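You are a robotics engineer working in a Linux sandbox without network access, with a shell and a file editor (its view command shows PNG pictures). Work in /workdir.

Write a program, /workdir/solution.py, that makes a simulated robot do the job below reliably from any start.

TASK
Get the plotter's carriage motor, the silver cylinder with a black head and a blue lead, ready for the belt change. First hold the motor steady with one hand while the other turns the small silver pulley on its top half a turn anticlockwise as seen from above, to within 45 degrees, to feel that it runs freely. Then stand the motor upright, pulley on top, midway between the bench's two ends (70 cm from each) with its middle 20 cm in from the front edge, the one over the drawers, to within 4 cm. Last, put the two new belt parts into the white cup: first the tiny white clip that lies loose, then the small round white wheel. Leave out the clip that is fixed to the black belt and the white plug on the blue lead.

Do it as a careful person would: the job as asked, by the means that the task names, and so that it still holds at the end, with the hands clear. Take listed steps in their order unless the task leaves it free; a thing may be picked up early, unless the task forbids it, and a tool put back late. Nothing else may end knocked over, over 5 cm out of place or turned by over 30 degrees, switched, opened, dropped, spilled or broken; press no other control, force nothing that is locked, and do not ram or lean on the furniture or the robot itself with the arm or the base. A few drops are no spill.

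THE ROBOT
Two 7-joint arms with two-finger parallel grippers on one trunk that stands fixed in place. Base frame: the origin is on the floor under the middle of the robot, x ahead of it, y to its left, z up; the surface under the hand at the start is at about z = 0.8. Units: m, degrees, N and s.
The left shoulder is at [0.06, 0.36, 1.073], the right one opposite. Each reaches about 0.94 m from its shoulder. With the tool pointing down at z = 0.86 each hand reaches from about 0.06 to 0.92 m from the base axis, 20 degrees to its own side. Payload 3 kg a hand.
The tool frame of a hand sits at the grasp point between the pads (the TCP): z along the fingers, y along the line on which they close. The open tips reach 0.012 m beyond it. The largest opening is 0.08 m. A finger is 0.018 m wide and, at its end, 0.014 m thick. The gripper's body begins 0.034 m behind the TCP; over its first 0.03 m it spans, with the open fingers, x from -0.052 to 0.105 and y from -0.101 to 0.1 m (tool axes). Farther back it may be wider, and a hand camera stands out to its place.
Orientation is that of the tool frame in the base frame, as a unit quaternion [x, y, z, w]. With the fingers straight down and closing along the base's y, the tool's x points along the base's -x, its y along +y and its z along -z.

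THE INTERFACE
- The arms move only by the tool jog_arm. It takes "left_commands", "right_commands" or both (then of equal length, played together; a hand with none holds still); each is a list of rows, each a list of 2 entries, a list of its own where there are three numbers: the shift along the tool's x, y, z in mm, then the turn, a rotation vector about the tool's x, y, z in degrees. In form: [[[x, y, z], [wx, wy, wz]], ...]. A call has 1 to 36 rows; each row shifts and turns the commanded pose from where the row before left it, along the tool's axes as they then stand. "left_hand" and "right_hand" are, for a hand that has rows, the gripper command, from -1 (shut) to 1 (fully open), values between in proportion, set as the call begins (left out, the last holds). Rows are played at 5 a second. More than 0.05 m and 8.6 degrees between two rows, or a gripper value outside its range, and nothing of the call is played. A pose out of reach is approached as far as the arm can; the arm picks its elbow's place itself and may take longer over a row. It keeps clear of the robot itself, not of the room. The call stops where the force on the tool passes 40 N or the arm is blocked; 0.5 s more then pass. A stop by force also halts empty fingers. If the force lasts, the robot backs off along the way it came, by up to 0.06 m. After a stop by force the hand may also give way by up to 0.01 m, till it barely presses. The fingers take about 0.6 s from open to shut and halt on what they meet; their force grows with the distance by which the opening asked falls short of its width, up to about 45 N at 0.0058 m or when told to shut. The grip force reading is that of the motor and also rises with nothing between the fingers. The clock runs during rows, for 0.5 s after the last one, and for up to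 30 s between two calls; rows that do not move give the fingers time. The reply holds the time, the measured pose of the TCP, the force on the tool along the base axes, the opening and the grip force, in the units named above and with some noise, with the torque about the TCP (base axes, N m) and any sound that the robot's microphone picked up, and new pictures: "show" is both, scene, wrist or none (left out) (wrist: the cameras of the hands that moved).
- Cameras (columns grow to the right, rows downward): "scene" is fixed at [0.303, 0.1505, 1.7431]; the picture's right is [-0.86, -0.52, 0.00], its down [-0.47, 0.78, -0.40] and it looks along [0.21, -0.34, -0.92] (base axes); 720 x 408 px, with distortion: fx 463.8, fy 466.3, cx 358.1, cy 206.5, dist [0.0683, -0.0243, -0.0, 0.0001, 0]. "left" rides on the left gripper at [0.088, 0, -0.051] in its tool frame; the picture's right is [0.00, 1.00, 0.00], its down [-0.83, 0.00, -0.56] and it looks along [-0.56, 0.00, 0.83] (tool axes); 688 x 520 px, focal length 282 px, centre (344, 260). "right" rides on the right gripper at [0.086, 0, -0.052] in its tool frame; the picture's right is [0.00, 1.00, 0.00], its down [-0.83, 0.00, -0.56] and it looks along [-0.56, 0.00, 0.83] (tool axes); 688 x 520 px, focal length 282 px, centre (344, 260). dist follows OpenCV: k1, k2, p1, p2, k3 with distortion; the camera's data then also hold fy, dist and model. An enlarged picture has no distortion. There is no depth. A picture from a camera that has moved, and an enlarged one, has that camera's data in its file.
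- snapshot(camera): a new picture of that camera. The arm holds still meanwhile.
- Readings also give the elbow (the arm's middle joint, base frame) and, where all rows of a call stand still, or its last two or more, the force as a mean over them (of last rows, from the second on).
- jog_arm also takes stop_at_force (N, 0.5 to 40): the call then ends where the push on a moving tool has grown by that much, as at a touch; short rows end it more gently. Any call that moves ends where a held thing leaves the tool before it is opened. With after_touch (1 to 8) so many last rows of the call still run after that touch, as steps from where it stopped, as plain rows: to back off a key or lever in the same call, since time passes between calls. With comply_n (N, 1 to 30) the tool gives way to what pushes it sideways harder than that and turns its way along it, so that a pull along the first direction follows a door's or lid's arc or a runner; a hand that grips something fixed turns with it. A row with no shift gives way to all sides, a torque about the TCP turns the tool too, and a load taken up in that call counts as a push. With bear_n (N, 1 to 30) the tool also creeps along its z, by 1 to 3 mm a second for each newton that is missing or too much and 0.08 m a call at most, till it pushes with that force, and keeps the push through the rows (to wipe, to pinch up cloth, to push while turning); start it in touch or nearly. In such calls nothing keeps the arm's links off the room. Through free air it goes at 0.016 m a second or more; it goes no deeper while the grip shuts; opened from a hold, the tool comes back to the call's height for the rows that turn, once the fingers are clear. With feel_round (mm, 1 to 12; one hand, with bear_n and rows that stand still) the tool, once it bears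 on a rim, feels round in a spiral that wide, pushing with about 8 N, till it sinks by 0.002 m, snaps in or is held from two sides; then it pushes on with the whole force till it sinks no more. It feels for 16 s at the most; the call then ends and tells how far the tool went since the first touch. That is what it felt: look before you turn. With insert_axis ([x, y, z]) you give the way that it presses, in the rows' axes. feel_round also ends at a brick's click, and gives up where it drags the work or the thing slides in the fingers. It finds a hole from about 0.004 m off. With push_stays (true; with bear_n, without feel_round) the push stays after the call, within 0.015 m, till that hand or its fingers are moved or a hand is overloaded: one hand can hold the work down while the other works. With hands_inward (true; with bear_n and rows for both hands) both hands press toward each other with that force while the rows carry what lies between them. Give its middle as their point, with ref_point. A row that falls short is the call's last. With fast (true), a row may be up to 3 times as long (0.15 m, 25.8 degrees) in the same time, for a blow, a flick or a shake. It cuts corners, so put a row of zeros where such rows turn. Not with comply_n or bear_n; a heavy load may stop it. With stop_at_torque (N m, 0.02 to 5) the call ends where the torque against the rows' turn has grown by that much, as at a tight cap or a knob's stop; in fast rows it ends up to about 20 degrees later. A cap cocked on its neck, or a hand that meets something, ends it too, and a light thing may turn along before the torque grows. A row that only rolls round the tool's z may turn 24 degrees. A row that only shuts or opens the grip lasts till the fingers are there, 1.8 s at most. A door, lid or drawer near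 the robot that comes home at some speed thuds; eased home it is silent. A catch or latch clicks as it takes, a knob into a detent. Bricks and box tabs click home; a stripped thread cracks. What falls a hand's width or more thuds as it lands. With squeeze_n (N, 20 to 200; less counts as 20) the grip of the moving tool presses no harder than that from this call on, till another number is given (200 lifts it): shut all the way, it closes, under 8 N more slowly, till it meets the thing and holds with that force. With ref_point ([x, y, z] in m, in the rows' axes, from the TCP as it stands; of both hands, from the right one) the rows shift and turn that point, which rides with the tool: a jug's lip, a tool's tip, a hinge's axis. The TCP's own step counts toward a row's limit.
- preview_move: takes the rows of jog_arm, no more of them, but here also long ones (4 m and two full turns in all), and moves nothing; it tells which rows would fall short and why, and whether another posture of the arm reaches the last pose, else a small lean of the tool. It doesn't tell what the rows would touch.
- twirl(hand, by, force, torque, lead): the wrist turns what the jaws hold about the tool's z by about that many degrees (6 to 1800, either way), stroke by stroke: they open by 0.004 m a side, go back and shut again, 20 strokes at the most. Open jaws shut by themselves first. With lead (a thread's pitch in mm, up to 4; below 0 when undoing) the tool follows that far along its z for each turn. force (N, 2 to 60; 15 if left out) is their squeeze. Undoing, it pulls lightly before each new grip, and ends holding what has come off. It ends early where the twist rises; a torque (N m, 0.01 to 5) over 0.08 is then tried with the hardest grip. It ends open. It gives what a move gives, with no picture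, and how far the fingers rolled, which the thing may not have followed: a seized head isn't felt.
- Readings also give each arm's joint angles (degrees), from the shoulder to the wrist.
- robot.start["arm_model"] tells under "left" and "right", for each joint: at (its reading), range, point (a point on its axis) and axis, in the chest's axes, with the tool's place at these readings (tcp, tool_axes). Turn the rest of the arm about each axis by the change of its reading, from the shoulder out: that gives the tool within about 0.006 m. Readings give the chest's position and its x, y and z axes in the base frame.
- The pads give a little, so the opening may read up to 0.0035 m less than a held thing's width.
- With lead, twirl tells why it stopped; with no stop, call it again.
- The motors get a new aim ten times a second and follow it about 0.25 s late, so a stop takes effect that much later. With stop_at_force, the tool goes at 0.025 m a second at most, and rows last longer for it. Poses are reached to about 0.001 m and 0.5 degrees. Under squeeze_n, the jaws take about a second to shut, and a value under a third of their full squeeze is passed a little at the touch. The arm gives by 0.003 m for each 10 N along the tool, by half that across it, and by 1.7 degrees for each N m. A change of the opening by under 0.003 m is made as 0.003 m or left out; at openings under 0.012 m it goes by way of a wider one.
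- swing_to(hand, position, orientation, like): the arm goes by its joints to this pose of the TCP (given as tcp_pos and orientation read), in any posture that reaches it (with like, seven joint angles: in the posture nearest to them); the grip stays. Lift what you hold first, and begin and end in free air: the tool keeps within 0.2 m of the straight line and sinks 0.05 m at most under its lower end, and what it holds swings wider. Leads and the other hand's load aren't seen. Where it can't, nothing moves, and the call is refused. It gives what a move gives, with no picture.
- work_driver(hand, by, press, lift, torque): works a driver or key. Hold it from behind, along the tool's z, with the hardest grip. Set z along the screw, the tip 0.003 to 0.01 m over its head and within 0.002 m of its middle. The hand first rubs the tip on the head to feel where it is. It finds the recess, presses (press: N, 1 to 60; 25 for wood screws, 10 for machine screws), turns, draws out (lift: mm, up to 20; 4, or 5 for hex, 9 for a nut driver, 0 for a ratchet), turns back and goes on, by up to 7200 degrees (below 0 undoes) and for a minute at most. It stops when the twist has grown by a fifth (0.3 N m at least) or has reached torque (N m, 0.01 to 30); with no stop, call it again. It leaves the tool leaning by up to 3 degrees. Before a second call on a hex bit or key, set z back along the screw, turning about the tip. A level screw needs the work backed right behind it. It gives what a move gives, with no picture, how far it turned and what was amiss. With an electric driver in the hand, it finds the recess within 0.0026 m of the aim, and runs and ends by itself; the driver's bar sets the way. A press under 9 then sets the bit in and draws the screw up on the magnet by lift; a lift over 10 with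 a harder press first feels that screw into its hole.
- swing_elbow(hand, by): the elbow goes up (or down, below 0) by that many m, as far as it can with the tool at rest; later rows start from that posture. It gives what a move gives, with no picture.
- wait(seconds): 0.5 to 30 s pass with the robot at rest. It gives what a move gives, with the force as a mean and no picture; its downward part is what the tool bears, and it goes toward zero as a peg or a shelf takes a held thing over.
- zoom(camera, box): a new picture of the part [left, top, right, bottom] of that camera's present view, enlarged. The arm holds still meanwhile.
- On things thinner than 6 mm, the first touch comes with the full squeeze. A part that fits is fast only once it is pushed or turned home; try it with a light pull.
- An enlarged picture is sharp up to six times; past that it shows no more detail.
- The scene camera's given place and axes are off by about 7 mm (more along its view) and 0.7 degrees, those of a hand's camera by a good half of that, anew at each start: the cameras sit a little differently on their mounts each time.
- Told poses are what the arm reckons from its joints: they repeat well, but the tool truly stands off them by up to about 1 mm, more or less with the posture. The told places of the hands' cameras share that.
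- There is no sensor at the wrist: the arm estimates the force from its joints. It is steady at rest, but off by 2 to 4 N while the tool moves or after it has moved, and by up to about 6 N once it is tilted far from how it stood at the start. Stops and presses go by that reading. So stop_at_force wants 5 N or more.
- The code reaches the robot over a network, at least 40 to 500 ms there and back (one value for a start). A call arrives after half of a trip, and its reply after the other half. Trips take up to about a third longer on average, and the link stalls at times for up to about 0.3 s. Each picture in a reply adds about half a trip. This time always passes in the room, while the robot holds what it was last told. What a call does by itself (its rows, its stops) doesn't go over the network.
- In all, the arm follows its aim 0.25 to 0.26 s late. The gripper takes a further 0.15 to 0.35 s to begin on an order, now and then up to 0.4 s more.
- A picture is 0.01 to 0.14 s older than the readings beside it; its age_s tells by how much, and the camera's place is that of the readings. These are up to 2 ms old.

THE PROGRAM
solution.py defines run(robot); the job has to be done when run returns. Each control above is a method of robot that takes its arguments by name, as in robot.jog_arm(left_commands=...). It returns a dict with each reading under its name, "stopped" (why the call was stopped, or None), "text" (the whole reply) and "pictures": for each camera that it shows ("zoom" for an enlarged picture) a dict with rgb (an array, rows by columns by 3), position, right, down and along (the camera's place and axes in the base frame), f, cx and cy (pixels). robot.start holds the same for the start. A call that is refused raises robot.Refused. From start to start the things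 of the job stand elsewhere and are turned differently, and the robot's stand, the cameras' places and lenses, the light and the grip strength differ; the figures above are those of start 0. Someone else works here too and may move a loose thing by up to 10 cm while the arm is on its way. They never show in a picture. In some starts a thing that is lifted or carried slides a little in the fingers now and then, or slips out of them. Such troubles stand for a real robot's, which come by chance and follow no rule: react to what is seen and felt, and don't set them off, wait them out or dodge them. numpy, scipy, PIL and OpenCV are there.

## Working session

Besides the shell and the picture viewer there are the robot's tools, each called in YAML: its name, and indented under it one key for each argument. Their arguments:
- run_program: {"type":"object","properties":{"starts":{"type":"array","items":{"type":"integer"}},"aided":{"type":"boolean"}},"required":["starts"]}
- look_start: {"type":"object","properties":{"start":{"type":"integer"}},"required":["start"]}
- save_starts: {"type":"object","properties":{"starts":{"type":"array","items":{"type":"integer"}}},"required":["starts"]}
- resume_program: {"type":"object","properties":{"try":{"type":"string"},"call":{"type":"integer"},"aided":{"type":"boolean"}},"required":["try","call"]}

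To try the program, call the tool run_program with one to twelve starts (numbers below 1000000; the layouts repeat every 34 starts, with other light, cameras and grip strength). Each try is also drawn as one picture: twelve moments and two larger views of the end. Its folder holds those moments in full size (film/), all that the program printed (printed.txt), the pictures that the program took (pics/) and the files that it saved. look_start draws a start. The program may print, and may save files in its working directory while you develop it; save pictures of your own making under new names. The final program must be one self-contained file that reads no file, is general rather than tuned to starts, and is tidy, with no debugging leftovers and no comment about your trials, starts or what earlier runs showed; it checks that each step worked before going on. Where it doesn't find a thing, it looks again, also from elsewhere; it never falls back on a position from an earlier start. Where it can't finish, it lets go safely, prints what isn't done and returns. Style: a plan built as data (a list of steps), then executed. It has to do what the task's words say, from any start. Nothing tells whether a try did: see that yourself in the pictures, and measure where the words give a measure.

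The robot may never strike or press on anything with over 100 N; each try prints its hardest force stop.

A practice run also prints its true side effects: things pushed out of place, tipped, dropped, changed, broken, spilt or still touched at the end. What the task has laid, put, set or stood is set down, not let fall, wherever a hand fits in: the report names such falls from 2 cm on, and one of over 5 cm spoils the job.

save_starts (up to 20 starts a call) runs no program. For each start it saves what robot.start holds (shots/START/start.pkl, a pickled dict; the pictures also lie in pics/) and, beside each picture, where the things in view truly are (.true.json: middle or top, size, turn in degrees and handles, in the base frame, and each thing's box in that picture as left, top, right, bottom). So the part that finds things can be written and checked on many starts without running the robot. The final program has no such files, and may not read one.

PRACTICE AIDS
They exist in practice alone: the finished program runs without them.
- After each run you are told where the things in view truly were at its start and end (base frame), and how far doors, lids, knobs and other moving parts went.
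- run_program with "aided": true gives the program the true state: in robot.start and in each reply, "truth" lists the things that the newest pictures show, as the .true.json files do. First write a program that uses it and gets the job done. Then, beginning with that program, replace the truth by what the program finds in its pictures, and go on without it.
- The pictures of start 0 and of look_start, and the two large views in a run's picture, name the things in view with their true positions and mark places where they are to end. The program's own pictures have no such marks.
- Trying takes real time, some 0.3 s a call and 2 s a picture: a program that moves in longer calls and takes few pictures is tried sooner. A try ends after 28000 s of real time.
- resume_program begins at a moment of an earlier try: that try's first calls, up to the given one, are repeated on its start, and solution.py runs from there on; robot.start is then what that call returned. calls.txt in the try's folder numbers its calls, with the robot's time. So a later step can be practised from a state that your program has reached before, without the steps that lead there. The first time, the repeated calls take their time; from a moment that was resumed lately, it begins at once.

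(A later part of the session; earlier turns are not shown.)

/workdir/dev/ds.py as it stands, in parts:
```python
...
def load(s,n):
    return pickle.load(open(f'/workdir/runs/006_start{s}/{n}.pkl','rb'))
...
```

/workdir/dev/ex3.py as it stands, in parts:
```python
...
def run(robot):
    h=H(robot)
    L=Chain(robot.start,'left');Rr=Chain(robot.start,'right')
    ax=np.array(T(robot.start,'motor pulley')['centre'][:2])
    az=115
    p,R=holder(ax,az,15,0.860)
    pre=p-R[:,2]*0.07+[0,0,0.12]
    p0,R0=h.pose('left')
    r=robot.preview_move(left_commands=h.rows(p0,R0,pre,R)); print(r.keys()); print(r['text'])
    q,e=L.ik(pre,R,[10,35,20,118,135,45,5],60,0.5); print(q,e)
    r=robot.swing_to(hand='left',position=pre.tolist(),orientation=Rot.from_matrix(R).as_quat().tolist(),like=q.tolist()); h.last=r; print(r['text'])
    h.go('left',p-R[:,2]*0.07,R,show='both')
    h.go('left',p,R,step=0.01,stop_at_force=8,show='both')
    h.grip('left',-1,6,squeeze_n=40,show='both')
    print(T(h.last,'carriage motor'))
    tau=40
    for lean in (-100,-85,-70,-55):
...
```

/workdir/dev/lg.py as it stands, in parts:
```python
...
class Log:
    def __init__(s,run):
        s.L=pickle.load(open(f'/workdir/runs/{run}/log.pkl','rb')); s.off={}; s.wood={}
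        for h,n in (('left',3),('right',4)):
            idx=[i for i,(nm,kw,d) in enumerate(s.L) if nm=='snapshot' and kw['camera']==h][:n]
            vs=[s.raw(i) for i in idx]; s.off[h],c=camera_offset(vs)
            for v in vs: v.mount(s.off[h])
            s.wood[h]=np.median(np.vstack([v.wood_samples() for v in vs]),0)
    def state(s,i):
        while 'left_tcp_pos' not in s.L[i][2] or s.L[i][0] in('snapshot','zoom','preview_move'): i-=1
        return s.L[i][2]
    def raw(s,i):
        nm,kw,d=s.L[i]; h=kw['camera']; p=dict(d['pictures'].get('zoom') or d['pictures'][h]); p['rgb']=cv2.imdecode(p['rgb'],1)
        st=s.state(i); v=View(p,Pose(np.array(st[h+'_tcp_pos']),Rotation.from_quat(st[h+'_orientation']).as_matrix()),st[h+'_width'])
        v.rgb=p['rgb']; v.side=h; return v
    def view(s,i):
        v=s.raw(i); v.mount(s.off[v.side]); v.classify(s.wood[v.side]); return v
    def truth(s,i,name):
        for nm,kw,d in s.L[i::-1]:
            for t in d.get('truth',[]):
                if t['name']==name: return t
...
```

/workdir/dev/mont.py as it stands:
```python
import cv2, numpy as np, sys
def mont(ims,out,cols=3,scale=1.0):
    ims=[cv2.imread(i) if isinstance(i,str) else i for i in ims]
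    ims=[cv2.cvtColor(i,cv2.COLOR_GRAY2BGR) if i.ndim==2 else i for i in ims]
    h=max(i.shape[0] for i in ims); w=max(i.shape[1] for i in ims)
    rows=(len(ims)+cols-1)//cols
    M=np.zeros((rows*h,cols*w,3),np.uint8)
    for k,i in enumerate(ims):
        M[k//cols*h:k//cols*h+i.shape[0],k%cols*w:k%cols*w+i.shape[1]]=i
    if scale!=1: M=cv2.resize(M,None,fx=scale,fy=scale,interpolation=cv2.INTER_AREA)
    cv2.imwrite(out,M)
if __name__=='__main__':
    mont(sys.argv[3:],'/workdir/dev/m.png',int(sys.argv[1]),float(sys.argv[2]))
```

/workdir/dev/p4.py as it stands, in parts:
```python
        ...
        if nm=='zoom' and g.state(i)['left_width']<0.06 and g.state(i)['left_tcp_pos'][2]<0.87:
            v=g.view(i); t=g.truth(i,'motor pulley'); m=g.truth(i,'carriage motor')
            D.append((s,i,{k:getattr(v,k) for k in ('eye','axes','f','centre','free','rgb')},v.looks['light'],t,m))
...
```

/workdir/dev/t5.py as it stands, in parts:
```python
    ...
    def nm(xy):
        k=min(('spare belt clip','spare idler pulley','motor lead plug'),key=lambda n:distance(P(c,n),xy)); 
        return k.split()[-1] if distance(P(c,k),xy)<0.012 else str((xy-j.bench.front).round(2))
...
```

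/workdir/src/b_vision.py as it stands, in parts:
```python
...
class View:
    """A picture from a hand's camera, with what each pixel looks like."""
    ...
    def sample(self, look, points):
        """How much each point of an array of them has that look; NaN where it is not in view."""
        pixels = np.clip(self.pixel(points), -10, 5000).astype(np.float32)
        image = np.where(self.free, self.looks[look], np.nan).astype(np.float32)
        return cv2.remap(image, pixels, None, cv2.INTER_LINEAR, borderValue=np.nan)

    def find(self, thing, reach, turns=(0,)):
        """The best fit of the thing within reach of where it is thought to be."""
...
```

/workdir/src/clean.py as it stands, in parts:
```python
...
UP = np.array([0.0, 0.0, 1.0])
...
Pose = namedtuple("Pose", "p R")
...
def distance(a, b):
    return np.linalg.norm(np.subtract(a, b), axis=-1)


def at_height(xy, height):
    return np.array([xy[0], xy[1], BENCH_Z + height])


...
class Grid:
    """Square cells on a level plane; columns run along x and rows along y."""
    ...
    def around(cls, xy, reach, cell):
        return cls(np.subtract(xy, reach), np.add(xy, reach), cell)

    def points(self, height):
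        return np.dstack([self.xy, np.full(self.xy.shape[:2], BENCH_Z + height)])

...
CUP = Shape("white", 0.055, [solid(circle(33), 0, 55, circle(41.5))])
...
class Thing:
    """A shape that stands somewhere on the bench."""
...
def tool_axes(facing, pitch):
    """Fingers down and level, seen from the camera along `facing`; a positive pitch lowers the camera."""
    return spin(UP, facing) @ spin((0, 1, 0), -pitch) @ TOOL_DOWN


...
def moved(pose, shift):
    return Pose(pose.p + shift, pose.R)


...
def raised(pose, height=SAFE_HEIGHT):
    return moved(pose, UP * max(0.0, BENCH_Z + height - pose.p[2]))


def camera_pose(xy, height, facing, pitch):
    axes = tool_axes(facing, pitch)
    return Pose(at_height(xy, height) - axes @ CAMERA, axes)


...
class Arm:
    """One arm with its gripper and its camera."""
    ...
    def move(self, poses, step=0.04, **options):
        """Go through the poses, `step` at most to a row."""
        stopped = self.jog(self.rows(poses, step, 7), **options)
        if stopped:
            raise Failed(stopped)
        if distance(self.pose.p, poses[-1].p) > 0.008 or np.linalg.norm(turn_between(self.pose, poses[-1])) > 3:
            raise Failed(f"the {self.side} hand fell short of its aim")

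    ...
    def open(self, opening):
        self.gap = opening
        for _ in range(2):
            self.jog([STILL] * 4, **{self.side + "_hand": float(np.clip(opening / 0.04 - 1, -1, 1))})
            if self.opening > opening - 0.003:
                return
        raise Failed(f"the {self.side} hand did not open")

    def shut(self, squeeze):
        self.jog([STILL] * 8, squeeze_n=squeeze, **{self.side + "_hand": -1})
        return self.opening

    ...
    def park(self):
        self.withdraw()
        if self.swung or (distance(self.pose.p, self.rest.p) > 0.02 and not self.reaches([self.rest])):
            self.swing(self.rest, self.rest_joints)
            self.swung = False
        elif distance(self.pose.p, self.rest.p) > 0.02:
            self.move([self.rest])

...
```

```bash
cd /workdir/runs; grep -a "left the tool" 008*/log.txt | grep -a STOP | cut -c1-60; cd ../dev; cat > p6.py <<'E'
from lg import *
# slide of held things in the tool frame
import glob
for run in sys.argv[1:]:
    L=pickle.load(open(f'/workdir/runs/{run}/log.pkl','rb')); out=[]; ref={}
    for i,(nm,kw,d) in enumerate(L):
        if nm!='jog_arm' or 'refused' in d: continue
        h='left' if 'left_commands' in kw else 'right'
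        P=Pose(np.array(d[h+'_tcp_pos']),Rotation.from_quat(d[h+'_orientation']).as_matrix())
        if kw.get(h+'_hand',-1)!=-1: ref.pop(h,None)
        for t in d.get('truth',[]):
            if t['name'] in('carriage motor','spare belt clip','spare idler pulley'):
                loc=(np.array(t['centre'])-P.p)@P.R*1000
                if kw.get(h+'_hand')==-1 and np.linalg.norm(loc)<30:
                    ref[h]=(t['name'],loc); out.append(f"\n   {i} {t['name'].split()[-1]} {loc.round(0)} w{d[h+'_width']*1000:.1f}:")
                elif h in ref and ref[h][0]==t['name']:
                    dl=loc-ref[h][1]; out.append(f"{len(kw[h+'_commands'])}r" + (str(dl.round(0).astype(int)).replace('  ',' ') if np.linalg.norm(dl)>2.5 else '.')+('!' if d['stopped'] else ''))
    print(run,' '.join(out))
E
python3 p6.py 008_start{2,5,6,8,9,12,14,16,18,20,23,24} | cut -c1-200
```

```text
008_start12/log.txt:[220 343s] STOP stopped in row 8 (right 
008_start16/log.txt:[201 354s] STOP stopped in row 9 (left h
008_start16/log.txt:[463 719s] STOP stopped in row 31 (left 
008_start2/log.txt:[184 302s] STOP stopped in row 3 (right h
008_start2/log.txt:[261 403s] STOP stopped in row 24 (right 
008_start2/log.txt:[327 529s] STOP stopped in row 29 (right 
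008_start20/log.txt:[388 808s] STOP stopped in row 25 (right
008_start6/log.txt:[279 407s] STOP stopped in row 29 (right 
008_start2 
   42 motor [ 9. -8. 17.] w47.2: 7r. 5r. 
   142 clip [ 2. -0. 10.] w7.8: 19r. 1r. 12r. 5r. 
   176 pulley [-2.  1. 14.] w14.6: 36r. 6r. 1r. 12r.! 36r. 7r[-14 34 22]! 
   259 pulley [-5.  0. 13.] w14.8: 36r[-85 -6 134]! 
   288 pulley [ 1. -0. 14.] w14.6: 36r. 1r[0 0 3] 1r. 12r.! 35r. 27r. 
   320 pulley [ 1.  0. 12.] w15.0: 36r. 1r. 1r. 11r.! 35r[ 6  0 161]!
008_start5 
   42 motor [ 8. -9. 16.] w47.2: 7r. 5r. 
   131 clip [3. 0. 6.] w7.8: 18r. 1r. 11r. 5r. 18r. 14r. 
   164 clip [3. 0. 7.] w7.8: 18r. 1r. 11r. 5r. 18r. 14r. 
   197 clip [ 3. -0.  8.] w7.8: 18r. 1r. 11r. 5r. 18r. 13r. 
   230 clip [ 2. -1.  6.] w7.8: 18r. 1r. 11r. 5r. 17r. 14r. 
   263 clip [-0.  0.  7.] w7.8: 18r. 1r. 11r. 5r. 18r. 13r. 
   296 clip [ 0. -0.  6.] w7.8: 18r. 1r. 11r. 4r. 18r. 14r.
008_start6 
   42 motor [ 9. -8. 16.] w47.2: 7r. 5r. 
   142 clip [3. 0. 9.] w8.0: 13r. 1r. 12r. 5r. 
   176 pulley [ 2.  0. 12.] w15.2: 36r[0 0 3] 7r[0 0 3] 36r. 14r[0 1 2] 14r[0 1 2]! 
   277 pulley [ 3.  1. 13.] w14.8: 36r[-7 34 25]! 
   306 pulley [ 3.  0. 11.] w14.8: 20r. 1r. 10r.! 23r. 14r.! 
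   337 pulley [ 1.  0. 11.] w15.2: 20r. 1r. 10r. 6r.!
008_start8 
   42 motor [10. -5. 18.] w47.6: 6r. 5r. 
   142 clip [-3. -0.  8.] w8.1: 24r. 1r. 12r. 4r. 
   172 pulley [-1.  1. 12.] w15.1: 36r. 1r. 1r. 10r.! 36r. 13r.
008_start9 
   42 motor [ 9. -9. 16.] w47.2: 6r. 5r.
008_start12 
   42 motor [ 9. -9. 17.] w47.3: 7r. 5r. 
   142 clip [2. 1. 8.] w7.9: 24r. 1r. 12r. 4r. 
   176 pulley [ 1.  0. 12.] w14.9: 36r. 11r. 1r. 11r.! 36r[ 1 -1 4] 16r[0 0 4] 15r[0 0 3]! 
   213 pulley [ 1.  1. 12.] w15.0: 36r[ 2 -1 5] 10r[ 1 -1 5] 1r[ 1 -1 6] 11r[ 1 -1 5]! 36r[16 -2 66]! 
   333 pulley [-3.  1. 13.] w14.6: 13r. 1r. 12r.! 12r. 13r. 
   364 pulley [-2.  1. 12.] w15.0: 13r[0 0 3] 1r[-1 -1 3] 11r[0 1 4]! 12r[-1 0 3] 13r[-1 0 3]!
008_start14 
   42 motor [ 9. -7. 20.] w47.8: 7r. 5r. 
   142 clip [ 2. -0.  8.] w8.0: 19r. 1r[0 0 3] 12r. 4r. 18r. 28r.! 
   175 clip [5. 0. 8.] w8.0: 19r. 1r. 12r. 4r. 18r. 29r. 
   208 clip [ 4. -0.  9.] w8.0: 19r. 1r. 12r. 4r. 20r. 28r. 
   241 clip [ 4. -0.  9.] w8.0: 19r. 1r. 12r. 5r. 19r. 29r. 
   274 clip [5. 1. 9.] w8.0: 19r. 1r. 12r. 5r. 18r. 29r. 
   307 clip [4. 0. 7.] w8.0: 19r. 1r. 12r. 4r. 18r. 28r.
008_start16 
   42 motor [ 3. 11. 17.] w47.7: 7r[-6 -2 12] 6r[-6 -2 12]! 
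   131 clip [2. 1. 8.] w8.0: 13r. 1r. 11r. 5r. 
   192 pulley [ 2. -0. 13.] w14.8: 36r. 5r. 1r. 10r.! 36r. 12r[ 10 -32 38]! 
   455 pulley [ 2.  0. 12.] w14.8: 36r. 2r. 1r. 11r.! 36r[ 7 -18 85]! 6r[ 10 -17 181]
008_start18 
   42 motor [ 9. -9. 17.] w47.6: 6r. 5r. 
   142 clip [0. 0. 9.] w8.2: 27r. 1r. 12r. 5r. 
   174 pulley [ 1.  1. 11.] w14.8: 36r. 6r. 1r. 10r. 6r.!
008_start20 
   42 motor [  9. -13.  14.] w47.2: 1r[ 2 0 -1] 
   136 motor [  9. -13.  14.] w47.2: 1r. 
   180 motor [  9. -13.  13.] w47.2: 1r. 
   270 motor [  8. -13.  14.] w47.2: 6r. 5r. 
   349 clip [-1. -0.  8.] w8.0: 14r. 10r. 1r. 11r. 4r. 
   386 pulley [ 4.  0. 13.] w14.8: 36r[ 8 33 25]! 
   415 pulley [ 1. -0. 11.] w15.2: 26r. 1r. 10r.! 25r. 13r.! 
   446 pulley [ 1. -0. 12.] w15.2: 26r[0 0 3] 1r. 10r[0 0 3]! 25r[0 1 3] 14r[-1 0 3]! 
   477 pulley [ 1.  0. 11.] w15.2: 26r. 1r. 10r.! 25r. 13r. 
   508 pulley [ 1.  1. 11.] w15.2: 26r. 1r. 10r.! 25r. 13r. 
   539 pulley [ 1. -0. 11.] w15.2: 26r. 1r. 10r[0 1 3]! 25r[1 1 3] 14r[0 0 3]!
008_start23 
   42 motor [ 8. -9. 17.] w47.2: 7r. 5r. 
   150 clip [1. 0. 8.] w7.9: 21r. 1r. 12r. 4r. 
   184 pulley [ 3. -1. 12.] w14.9: 36r. 7r. 1r. 11r.! 36r. 2r. 14r. 
   217 pulley [ 2.  0. 12.] w14.9: 36r. 3r. 1r. 10r.! 36r. 18r. 
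   249 pulley [ 2. -0. 11.] w14.9: 36r. 7r. 1r. 10r.! 35r. 19r. 
   281 pulley [ 2.  0. 10.] w14.9: 36r. 7r. 1r. 10r. 6r.!
008_start24 
   42 motor [ 8. -8. 16.] w47.2: 7r. 5r. 
   163 clip [-1.  0. 11.] w7.6: 17r. 1r. 13r. 4r. 
   193 pulley [ 1. -1. 12.] w15.2: 34r. 1r. 10r.! 28r. 29r. 
   224 pulley [ 1. -0. 11.] w15.2: 34r. 1r. 10r.! 28r. 29r.! 
   255 pulley [ 3. -0. 12.] w15.2: 31r. 1r. 11r.! 30r. 19r. 
   286 pulley [ 1. -1. 11.] w15.2: 34r. 1r. 10r.! 28r. 28r.! 
   317 pulley [ 4. -1. 12.] w15.2: 31r. 1r. 11r.! 31r. 19r.! 
   348 pulley [ 3. -1. 13.] w15.2: 33r. 1r. 11r.! 31r. 19r.
```

```bash
cd /workdir/dev; cat > x1.py <<'E'

def run(robot):
    arm=Arm(robot,'left'); R=Arm(robot,'right'); R.park(); out=open('log.txt','w')
    def T(n='spare idler pulley'):
        return next((t for t in arm.reading['truth'] if t['name']==n),None)
    arm.move([camera_pose((0.5,0.25),0.35,0,-20)]); arm.reading={**arm.reading,'truth':robot.snapshot(camera='left')['truth']}
    for tips,sq,step in ((0.006,25,0.02),(0.002,25,0.02),(0.002,45,0.02),(0.006,45,0.02),(0.006,25,0.01),(0.002,20,0.02)):
        w=np.array(T()['centre'])
        pose=Pose(at_height(w,tips+0.012),tool_axes(0,0))
        arm.open(0.042); arm.move([raised(pose,0.08),pose],step=0.02); arm.shut(sq)
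        loc=lambda: (np.array(T()['centre'])-arm.pose.p)@arm.pose.R*1000
        l0=loc(); s=f'{tips} {sq} {step} w{arm.opening} {l0.round(0)}:'
        home=Pose(np.array([pose.p[0]-0.02,0.25,pose.p[2]+0.03]),pose.R)
        try:
            arm.move([moved(pose,0.03*UP),home],step=0.02)
            for k in range(8):
                arm.move([moved(home,np.array([0,0.2*(1-k%2),0]))],step=step)
                s+=f' {(loc()-l0)[2]:.0f}'
            arm.move([moved(pose,0.03*UP),moved(pose,0.005*UP)],step=0.02)
        except Failed as e: s+=' '+str(e)[:60]
        arm.open(0.042); arm.move([raised(arm.pose,0.08)],step=0.02); print(s,file=out,flush=True)
E
cat ../src/clean.py x1.py > ../solution.py
```

```text
(no output)
```

run_program:
  starts: [2,12,20,18]
  aided: true

```text
start 2: the program ran to its end; ended at 190 s after 80 calls; force stops 0; side effects: none; picture: runs/009_start2/film.png
truly, at the start (base frame, m): carriage motor middle [0.697, -0.066, 0.859], turned -90.0 degrees; motor pulley middle [0.683, -0.056, 0.92], turned to -0.0 degrees (shut 0.0, open 360.0); service bench top [0.72, -0.03, 0.8], turned -90.0 degrees; spare belt clip middle [0.783, -0.074, 0.81], turned -44.0 degrees; rinsing cup middle [0.634, -0.25, 0.828], turned -44.0 degrees; spare idler pulley middle [0.611, 0.276, 0.807], turned 42.0 degrees; sponge middle [0.735, 0.25, 0.816]; right mount screw middle [0.69, -0.074, 0.908], turned -90.0 degrees; volts dial middle [0.894, 0.255, 0.861], turned to 0.0 degrees (shut 0.0, open 240.0); left mount screw middle [0.677, -0.034, 0.908], turned -90.0 degrees; tester power switch middle [0.889, 0.311, 0.855], turned to -12.0 degrees (shut -12.0, open 12.0); motor lead plug middle [0.542, 0.069, 0.806], turned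 90.0 degrees; motor lead middle [0.661, 0.048, 0.803]; tension spring middle [0.736, -0.08, 0.912], turned -90.0 degrees; rear mount screw middle [0.714, -0.042, 0.908], turned -90.0 degrees; motor tester middle [0.915, 0.25, 0.829], turned -90.0 degrees
truly, at the end (base frame, m): carriage motor middle [0.697, -0.066, 0.859], turned -90.0 degrees; motor pulley middle [0.683, -0.056, 0.92], turned to -0.0 degrees (shut 0.0, open 360.0); service bench top [0.72, -0.03, 0.8], turned -90.0 degrees; spare belt clip middle [0.783, -0.074, 0.81], turned -44.0 degrees; rinsing cup middle [0.634, -0.25, 0.828], turned -44.0 degrees; spare idler pulley middle [0.55, 0.428, 0.807], turned 34.0 degrees; sponge middle [0.735, 0.25, 0.816]; blue rag middle [0.777, 0.503, 0.803], its own corners [[0.667, 0.619, 0.803], [0.678, 0.382, 0.803], [0.879, 0.39, 0.803], [0.868, 0.626, 0.803]], 100% lying open; motor lead plug middle [0.542, 0.069, 0.806], turned 90.0 degrees; tester power switch middle [0.889, 0.311, 0.855], turned to -12.0 degrees (shut -12.0, open 12.0); motor lead middle [0.661, 0.048, 0.803]; volts dial middle [0.894, 0.255, 0.861], turned to 0.0 degrees (shut 0.0, open 240.0); motor tester middle [0.915, 0.25, 0.829], turned -90.0 degrees; star screwdriver middle [0.534, -0.45, 0.813], turned -90.0 degrees; cover screw middle [0.57, -0.653, 0.807], turned -135.0 degrees; foam swab middle [0.597, -0.533, 0.806], turned -90.0 degrees
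truly, parts that move: motor pulley turns from 0 (shut) to 360 (open) degrees: -0 at the start, -0 to -0 on the way, -0 at the end; volts dial turns from 0 (shut) to 240 (open) degrees: 0 at the start, 0 to 0 on the way, 0 at the end; tester power switch turns from -12 (shut) to 12 (open) degrees: -12 at the start, -12 to -12 on the way, -12 at the end; middle bench drawer slides from 0 (shut) to 330 (open) mm: 0 at the start, 0 to 0 on the way, 0 at the end

start 12: the program ran to its end; ended at 160 s after 73 calls; force stops 0; side effects: none; picture: runs/009_start12/film.png
truly, at the start (base frame, m): carriage motor middle [0.648, -0.016, 0.859], turned -90.0 degrees; motor pulley middle [0.633, -0.006, 0.92], turned to -0.0 degrees (shut 0.0, open 360.0); service bench top [0.67, 0.02, 0.8], turned -90.0 degrees; spare belt clip middle [0.48, -0.346, 0.81], turned 94.0 degrees; rinsing cup middle [0.57, -0.316, 0.828], turned 19.0 degrees; spare idler pulley middle [0.559, 0.278, 0.807], turned -19.0 degrees; left mount screw middle [0.627, 0.016, 0.908], turned -90.0 degrees; star screwdriver middle [0.484, -0.4, 0.813], turned -90.0 degrees; rear mount screw middle [0.664, 0.008, 0.908], turned -90.0 degrees; right mount screw middle [0.64, -0.024, 0.908], turned -90.0 degrees; felt oiler middle [0.628, -0.455, 0.807], turned -87.0 degrees; tension spring middle [0.686, -0.029, 0.912], turned -90.0 degrees; foam swab middle [0.548, -0.483, 0.806], turned -90.0 degrees; motor lead plug middle [0.492, 0.119, 0.806], turned 90.0 degrees; motor lead middle [0.611, 0.098, 0.803]; sponge middle [0.685, 0.3, 0.816]
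truly, at the end (base frame, m): carriage motor middle [0.648, -0.016, 0.859], turned -90.0 degrees; motor pulley middle [0.633, -0.006, 0.92], turned to -0.0 degrees (shut 0.0, open 360.0); service bench top [0.67, 0.02, 0.8], turned -90.0 degrees; spare belt clip middle [0.48, -0.346, 0.81], turned 94.0 degrees; rinsing cup middle [0.57, -0.316, 0.828], turned 19.0 degrees; spare idler pulley middle [0.516, 0.416, 0.807], turned -11.0 degrees; left bench drawer middle [0.51, 0.441, 0.691], slid to 0.0 (shut 0.0, open 0.33); sponge middle [0.685, 0.3, 0.816]; blue rag middle [0.727, 0.553, 0.803], its own corners [[0.617, 0.669, 0.803], [0.628, 0.433, 0.803], [0.829, 0.44, 0.803], [0.818, 0.676, 0.803]], 100% lying open; motor lead plug middle [0.492, 0.119, 0.806], turned 90.0 degrees; tester power switch middle [0.839, 0.361, 0.855], turned to -12.0 degrees (shut -12.0, open 12.0); motor lead middle [0.611, 0.098, 0.803]; volts dial middle [0.844, 0.305, 0.861], turned to 0.0 degrees (shut 0.0, open 240.0); motor tester middle [0.865, 0.3, 0.829], turned -90.0 degrees; cover screw middle [0.52, -0.603, 0.807], turned -135.0 degrees; steel parts dish middle [0.53, -0.6, 0.813], turned -90.0 degrees
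truly, parts that move: motor pulley turns from 0 (shut) to 360 (open) degrees: -0 at the start, -0 to -0 on the way, -0 at the end; volts dial turns from 0 (shut) to 240 (open) degrees: 0 at the start, 0 to 0 on the way, 0 at the end; tester power switch turns from -12 (shut) to 12 (open) degrees: -12 at the start, -12 to -12 on the way, -12 at the end; left bench drawer slides from 0 (shut) to 330 (open) mm: 0 at the start, 0 to 0 on the way, 0 at the end; middle bench drawer slides from 0 (shut) to 330 (open) mm: 0 at the start, 0 to 0 on the way, 0 at the end

start 20: the program ran to its end; ended at 184 s after 72 calls; force stops 0; side effects: none; picture: runs/009_start20/film.png
truly, at the start (base frame, m): carriage motor middle [0.698, -0.035, 0.859], turned -72.0 degrees; motor pulley middle [0.681, -0.03, 0.92], turned to -0.0 degrees (shut 0.0, open 360.0); service bench top [0.72, -0.03, 0.8], turned -90.0 degrees; spare belt clip middle [0.695, -0.386, 0.81], turned -128.0 degrees; rinsing cup middle [0.631, -0.288, 0.828], turned -148.0 degrees; spare idler pulley middle [0.61, 0.243, 0.807], turned -156.0 degrees; star screwdriver middle [0.534, -0.45, 0.813], turned -90.0 degrees; left mount screw middle [0.669, -0.011, 0.908], turned -72.0 degrees; rear mount screw middle [0.706, -0.007, 0.908], turned -72.0 degrees; right mount screw middle [0.693, -0.045, 0.908], turned -72.0 degrees; tension spring middle [0.739, -0.036, 0.912], turned -72.0 degrees; foam swab middle [0.598, -0.533, 0.806], turned -90.0 degrees; felt oiler middle [0.678, -0.505, 0.807], turned -87.0 degrees; motor lead middle [0.628, 0.061, 0.803]; sponge middle [0.735, 0.25, 0.816]; motor lead plug middle [0.508, 0.044, 0.806], turned 108.0 degrees
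truly, at the end (base frame, m): carriage motor middle [0.698, -0.035, 0.859], turned -72.0 degrees; motor pulley middle [0.681, -0.03, 0.92], turned to -0.0 degrees (shut 0.0, open 360.0); service bench top [0.72, -0.03, 0.8], turned -90.0 degrees; spare belt clip middle [0.695, -0.386, 0.81], turned -128.0 degrees; rinsing cup middle [0.631, -0.288, 0.828], turned -148.0 degrees; spare idler pulley middle [0.551, 0.425, 0.807], turned -146.0 degrees; left bench drawer middle [0.56, 0.391, 0.691], slid to 0.0 (shut 0.0, open 0.33); sponge middle [0.735, 0.25, 0.816]; blue rag middle [0.777, 0.503, 0.803], its own corners [[0.667, 0.619, 0.803], [0.678, 0.383, 0.803], [0.879, 0.39, 0.803], [0.868, 0.626, 0.803]], 100% lying open; motor lead middle [0.628, 0.061, 0.803]; tester power switch middle [0.889, 0.311, 0.855], turned to -12.0 degrees (shut -12.0, open 12.0); motor lead plug middle [0.508, 0.044, 0.806], turned 108.0 degrees; volts dial middle [0.894, 0.255, 0.861], turned to 0.0 degrees (shut 0.0, open 240.0); motor tester middle [0.915, 0.25, 0.829], turned -90.0 degrees; star screwdriver middle [0.534, -0.45, 0.813], turned -90.0 degrees; left mount screw middle [0.669, -0.011, 0.908], turned -72.0 degrees
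truly, parts that move: motor pulley turns from 0 (shut) to 360 (open) degrees: -0 at the start, -0 to -0 on the way, -0 at the end; volts dial turns from 0 (shut) to 240 (open) degrees: 0 at the start, 0 to 0 on the way, 0 at the end; tester power switch turns from -12 (shut) to 12 (open) degrees: -12 at the start, -12 to -12 on the way, -12 at the end; left bench drawer slides from 0 (shut) to 330 (open) mm: 0 at the start, 0 to 0 on the way, 0 at the end; middle bench drawer slides from 0 (shut) to 330 (open) mm: 0 at the start, 0 to 0 on the way, 0 at the end

start 18: the program ran to its end; ended at 240 s after 94 calls; force stops 0; side effects: none; picture: runs/009_start18/film.png
truly, at the start (base frame, m): carriage motor middle [0.598, -0.016, 0.859], turned -90.0 degrees; motor pulley middle [0.583, -0.006, 0.92], turned to -0.0 degrees (shut 0.0, open 360.0); service bench top [0.62, 0.02, 0.8], turned -90.0 degrees; spare belt clip middle [0.706, -0.037, 0.81], turned -69.0 degrees; rinsing cup middle [0.452, -0.257, 0.828], turned 26.0 degrees; spare idler pulley middle [0.503, 0.294, 0.807], turned -29.0 degrees; sponge middle [0.635, 0.3, 0.816]; left mount screw middle [0.577, 0.016, 0.908], turned -90.0 degrees; right mount screw middle [0.59, -0.024, 0.908], turned -90.0 degrees; rear mount screw middle [0.614, 0.008, 0.908], turned -90.0 degrees; tension spring middle [0.636, -0.029, 0.912], turned -90.0 degrees; volts dial middle [0.794, 0.305, 0.861], turned to 0.0 degrees (shut 0.0, open 240.0); motor lead middle [0.561, 0.098, 0.803]; tester power switch middle [0.789, 0.361, 0.855], turned to -12.0 degrees (shut -12.0, open 12.0); motor lead plug middle [0.442, 0.119, 0.806], turned 90.0 degrees; motor tester middle [0.815, 0.3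, 0.829], turned -90.0 degrees
truly, at the end (base frame, m): carriage motor middle [0.598, -0.016, 0.859], turned -90.0 degrees; motor pulley middle [0.583, -0.006, 0.92], turned to -0.0 degrees (shut 0.0, open 360.0); service bench top [0.62, 0.02, 0.8], turned -90.0 degrees; spare belt clip middle [0.706, -0.037, 0.81], turned -69.0 degrees; rinsing cup middle [0.452, -0.257, 0.828], turned 26.0 degrees; spare idler pulley middle [0.505, 0.298, 0.807], turned -32.0 degrees; sponge middle [0.635, 0.3, 0.816]; motor lead plug middle [0.442, 0.119, 0.806], turned 90.0 degrees; motor lead middle [0.561, 0.098, 0.803]; volts dial middle [0.794, 0.305, 0.861], turned to 0.0 degrees (shut 0.0, open 240.0); left mount screw middle [0.577, 0.016, 0.908], turned -90.0 degrees; tester power switch middle [0.789, 0.361, 0.855], turned to -12.0 degrees (shut -12.0, open 12.0); rear mount screw middle [0.614, 0.008, 0.908], turned -90.0 degrees; motor tester middle [0.815, 0.3, 0.829], turned -90.0 degrees; blue rag middle [0.677, 0.553, 0.803], its own corners [[0.567, 0.669, 0.803], [0.578, 0.433, 0.803], [0.779, 0.44, 0.803], [0.768, 0.676, 0.803]], 100% lying open; middle bench drawer middle [0.46, 0.02, 0.691], slid to 0.0 (shut 0.0, open 0.33)
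truly, parts that move: motor pulley turns from 0 (shut) to 360 (open) degrees: -0 at the start, -0 to -0 on the way, -0 at the end; volts dial turns from 0 (shut) to 240 (open) degrees: 0 at the start, 0 to 0 on the way, 0 at the end; tester power switch turns from -12 (shut) to 12 (open) degrees: -12 at the start, -12 to -12 on the way, -12 at the end; middle bench drawer slides from 0 (shut) to 330 (open) mm: 0 at the start, 0 to 0 on the way, 0 at the end
```

```bash
cd /workdir/runs; tail -n 20 009*/log.txt
```

```text
==> 009_start12/log.txt <==
0.006 25 0.02 w0.0148 [ 0. -0. 11.]: stopped in row 5 (left hand): the held thing left the tool; 
0.002 25 0.02 w0.015 [ 0. -1.  7.]: -0 -0 -0 -0 1 1 1 1
0.002 45 0.02 w0.0148 [-1.  0.  7.]: 0 0 -0 1 1 0 0 -0
0.006 45 0.02 w0.0148 [ 0. -0. 11.]: 0 0 -0 0 0 4 4 3
0.006 25 0.01 w0.015 [ 0. -0. 11.]: 1 0 -0 0 stopped in row 20 (left hand): the held thing left the tool;
0.002 20 0.02 w0.0226 [ 0. -1.  6.]: stopped in row 2 (left hand): the held thing left the tool; 

==> 009_start18/log.txt <==
0.006 25 0.02 w0.0148 [-0.  0. 11.]: 0 -0 -0 0 -0 0 -0 0
0.002 25 0.02 w0.0148 [0. 0. 7.]: 1 -0 -0 -0 0 -0 1 -0
0.002 45 0.02 w0.0148 [-1.  1.  7.]: -0 0 1 0 -0 0 0 1
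0.006 45 0.02 w0.0148 [-0.  0. 11.]: 0 0 0 -0 -1 0 0 0
0.006 25 0.01 w0.0148 [ 1.  1. 11.]: -0 -0 -0 -0 -1 0 0 -1
0.002 20 0.02 w0.0152 [-0.  0.  7.]: -0 0 0 0 1 0 1 0

==> 009_start2/log.txt <==
0.006 25 0.02 w0.0148 [ 0. -0. 11.]: -0 -1 -0 -1 -0 -1 -0 -0
0.002 25 0.02 w0.0148 [ 1. -0.  7.]: 0 -0 0 0 -0 -0 0 0
0.002 45 0.02 w0.0144 [ 0. -0.  7.]: -0 0 0 -0 -0 -0 0 -0
0.006 45 0.02 w0.0148 [ 0.  0. 11.]: 0 -0 stopped in row 4 (left hand): the held thing left the tool; 
0.006 25 0.01 w0.015 [ 0. -0. 11.]: -0 0 -0 -0 0 0 0 stopped in row 17 (left hand): the held thing left the tool;
0.002 20 0.02 w0.0152 [0. 0. 7.]: 0 stopped in row 4 (left hand): the held thing left the tool; 

==> 009_start20/log.txt <==
0.006 25 0.02 w0.0148 [-0.  0. 11.]: -0 -0 0 0 0 0 stopped in row 10 (left hand): the held thing left the tool;
0.002 25 0.02 w0.0152 [ 0. -0.  7.]: 3 3 3 3 3 2 3 3
0.002 45 0.02 w0.0148 [-1. -0.  8.]: 0 -0 0 2 2 2 2 3 stopped in row 11 (left hand): the held thing left the tool;
0.006 45 0.02 w0.0148 [ 1.  0. 11.]: stopped in row 10 (left hand): the held thing left the tool;
0.006 25 0.01 w0.0152 [ 0. -0. 11.]: stopped in row 4 (left hand): the held thing left the tool; 
0.002 20 0.02 w0.0196 [1. 2. 6.]: 1 2 1 2 1 stopped in row 4 (left hand): the held thing left the tool; 
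```

```bash
cd /workdir/dev; cat > p7.py <<'E'
from lg import *
import glob
D=[]
for run in sys.argv[1:]:
    g=Log(run); seen=set()
    for i,(nm,kw,d) in enumerate(g.L):
        if nm=='zoom':
            c=g.truth(i,'rinsing cup'); v=g.raw(i)
            if c and distance(v.eye[:2],c['centre'][:2])<0.03:
                ins=[t for t in (g.truth(i,n) for n in('spare belt clip','spare idler pulley')) if t and distance(t['centre'][:2],c['centre'][:2])<0.035]
                if (len(ins),tuple(np.round(c['centre'],2))) in seen: continue
                seen.add((len(ins),tuple(np.round(c['centre'],2)))); v=g.view(i)
                D.append((run,i,{k:getattr(v,k) for k in ('eye','axes','f','centre','free','rgb')},{k:v.looks[k].astype(np.float16) for k in('light','white')},c,ins))
pickle.dump(D,open('cz.pkl','wb'))
mont([np.ascontiguousarray(v['rgb'][40:480,124:564,::-1]) for s,i,v,l,t,m in D],'m.png',7,0.55)
E
python3 p7.py 008_start{2,5,6,8,9,12,14,16,18,20,23,24}
```

```text
(no output)
```

View /workdir/dev/m.png

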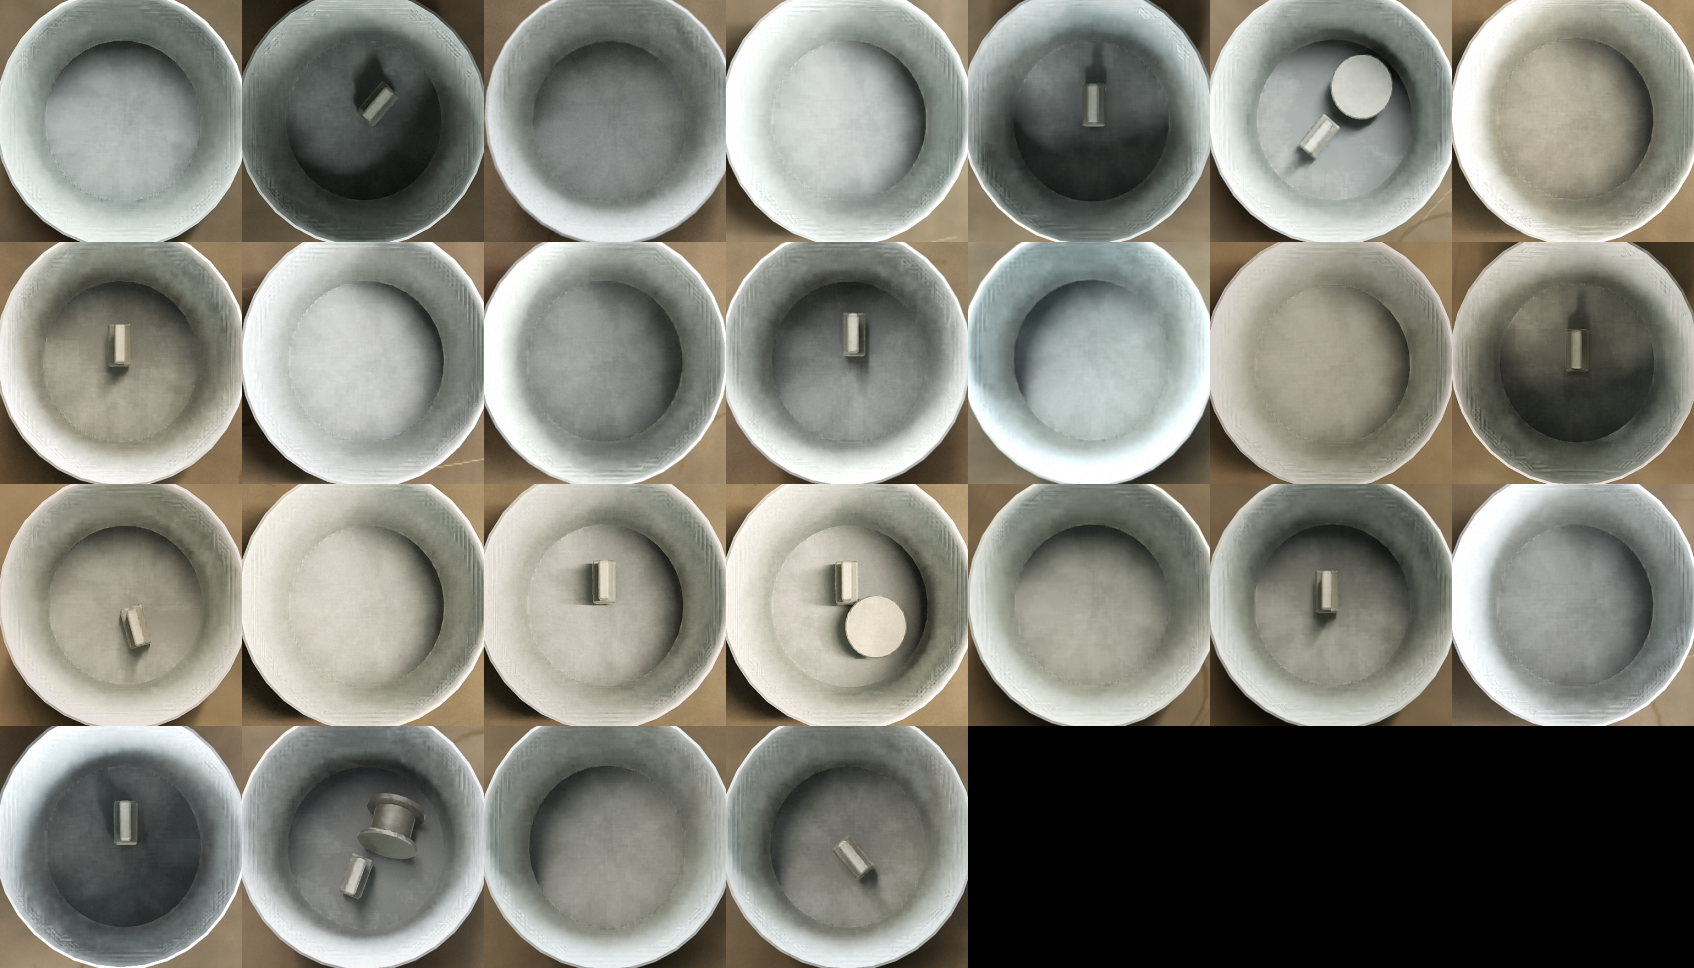

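```bash
cd /workdir/dev; cat > p8.py <<'E'
from lg import *
ims=[]
for s,i,vv,l,c,ins in pickle.load(open('cz.pkl','rb')):
    v=View.__new__(View); v.__dict__.update(vv); v.looks={k:x.astype(np.float32) for k,x in l.items()}
    cup=v.find(Thing(CUP,np.array(c['centre'][:2])),0.01)
    grid=Grid.around(cup.xy,0.035,0.0003); light=np.nan_to_num(v.sample('light',grid.points(0.01)))
    sharp=np.abs(light-cv2.medianBlur(light,5)*0-cv2.GaussianBlur(light,(0,0),3))
    gy,gx=np.gradient(light); sy,sx=np.gradient(cv2.GaussianBlur(light,(0,0),4)); g=np.hypot(gx-sx,gy-sy)
    m=distance(grid.xy,cup.xy)<0.026
    out=[]
    for thr in (0.02,0.03,0.045):
        e=((g>thr)&m).astype(np.uint8)
        n,lab,st,_=cv2.connectedComponentsWithStats(e); e=np.isin(lab,[k for k in range(1,n) if st[k,4]>25])
        pts=grid.xy[e].astype(np.float32)*1000
        out.append((int(e.sum()*0.09),int(cv2.contourArea(cv2.convexHull(pts))) if len(pts) else 0))
        if thr==0.03: ims.append(np.dstack([g*2500,g*2500,e*255]).clip(0,255).astype(np.uint8))
    print(s,i,len(ins),((cup.xy-c['centre'][:2])*1000).round(0),round(cup.score,2),out,np.percentile(g[m],[50,99.5]).round(3))
mont(ims,'m.png',7,1)
E
python3 p8.py
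```

```text
008_start2 128 0 [ 0. -1.] 0.89 [(0, 0), (0, 0), (0, 0)] [0.004 0.013]
008_start2 158 1 [-1. -1.] 0.79 [(219, 839), (152, 570), (113, 287)] [0.009 0.131]
008_start5 117 0 [1. 0.] 0.9 [(0, 0), (0, 0), (0, 0)] [0.005 0.016]
008_start6 128 0 [0. 0.] 0.88 [(0, 0), (0, 0), (0, 0)] [0.003 0.01 ]
008_start6 158 1 [-2.  1.] 0.7 [(156, 284), (107, 249), (63, 202)] [0.007 0.097]
008_start6 353 2 [ 1. -1.] 0.86 [(355, 894), (266, 840), (156, 793)] [0.004 0.215]
008_start8 128 0 [-1. -1.] 0.87 [(0, 0), (0, 0), (0, 0)] [0.004 0.014]
008_start8 158 1 [-3.  0.] 0.88 [(135, 213), (94, 191), (58, 164)] [0.006 0.114]
008_start9 132 0 [ 1. -1.] 0.88 [(0, 0), (0, 0), (0, 0)] [0.003 0.011]
008_start12 128 0 [ 1. -1.] 0.81 [(0, 0), (0, 0), (0, 0)] [0.005 0.016]
008_start12 158 1 [ 3. -2.] 0.83 [(187, 266), (134, 218), (92, 197)] [0.006 0.145]
008_start14 128 0 [-1.  1.] 0.89 [(0, 0), (0, 0), (0, 0)] [0.003 0.013]
008_start16 117 0 [2. 1.] 0.91 [(0, 0), (0, 0), (0, 0)] [0.003 0.011]
008_start16 147 1 [0. 3.] 0.79 [(173, 302), (116, 256), (63, 171)] [0.008 0.106]
008_start16 290 1 [ 1. -1.] 0.9 [(137, 219), (107, 203), (62, 122)] [0.004 0.126]
008_start18 128 0 [1. 0.] 0.89 [(0, 0), (0, 0), (0, 0)] [0.003 0.012]
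008_start18 158 1 [1. 0.] 0.88 [(162, 267), (107, 235), (64, 148)] [0.005 0.148]
008_start18 193 2 [1. 1.] 0.85 [(427, 1019), (302, 941), (182, 856)] [0.005 0.214]
008_start20 335 0 [-2. -2.] 0.88 [(0, 0), (0, 0), (0, 0)] [0.003 0.013]
008_start20 368 1 [-2. -1.] 0.84 [(152, 240), (112, 211), (69, 169)] [0.005 0.125]
008_start23 115 0 [1. 0.] 0.87 [(0, 0), (0, 0), (0, 0)] [0.004 0.015]
008_start23 166 1 [0. 0.] 0.79 [(209, 296), (156, 223), (121, 193)] [0.008 0.154]
008_start23 298 2 [ 0. -3.] 0.83 [(428, 927), (306, 866), (204, 792)] [0.007 0.158]
008_start24 149 0 [-2. -2.] 0.87 [(0, 0), (0, 0), (0, 0)] [0.004 0.015]
008_start24 179 1 [-2. -2.] 0.87 [(140, 201), (99, 189), (58, 164)] [0.006 0.087]
```

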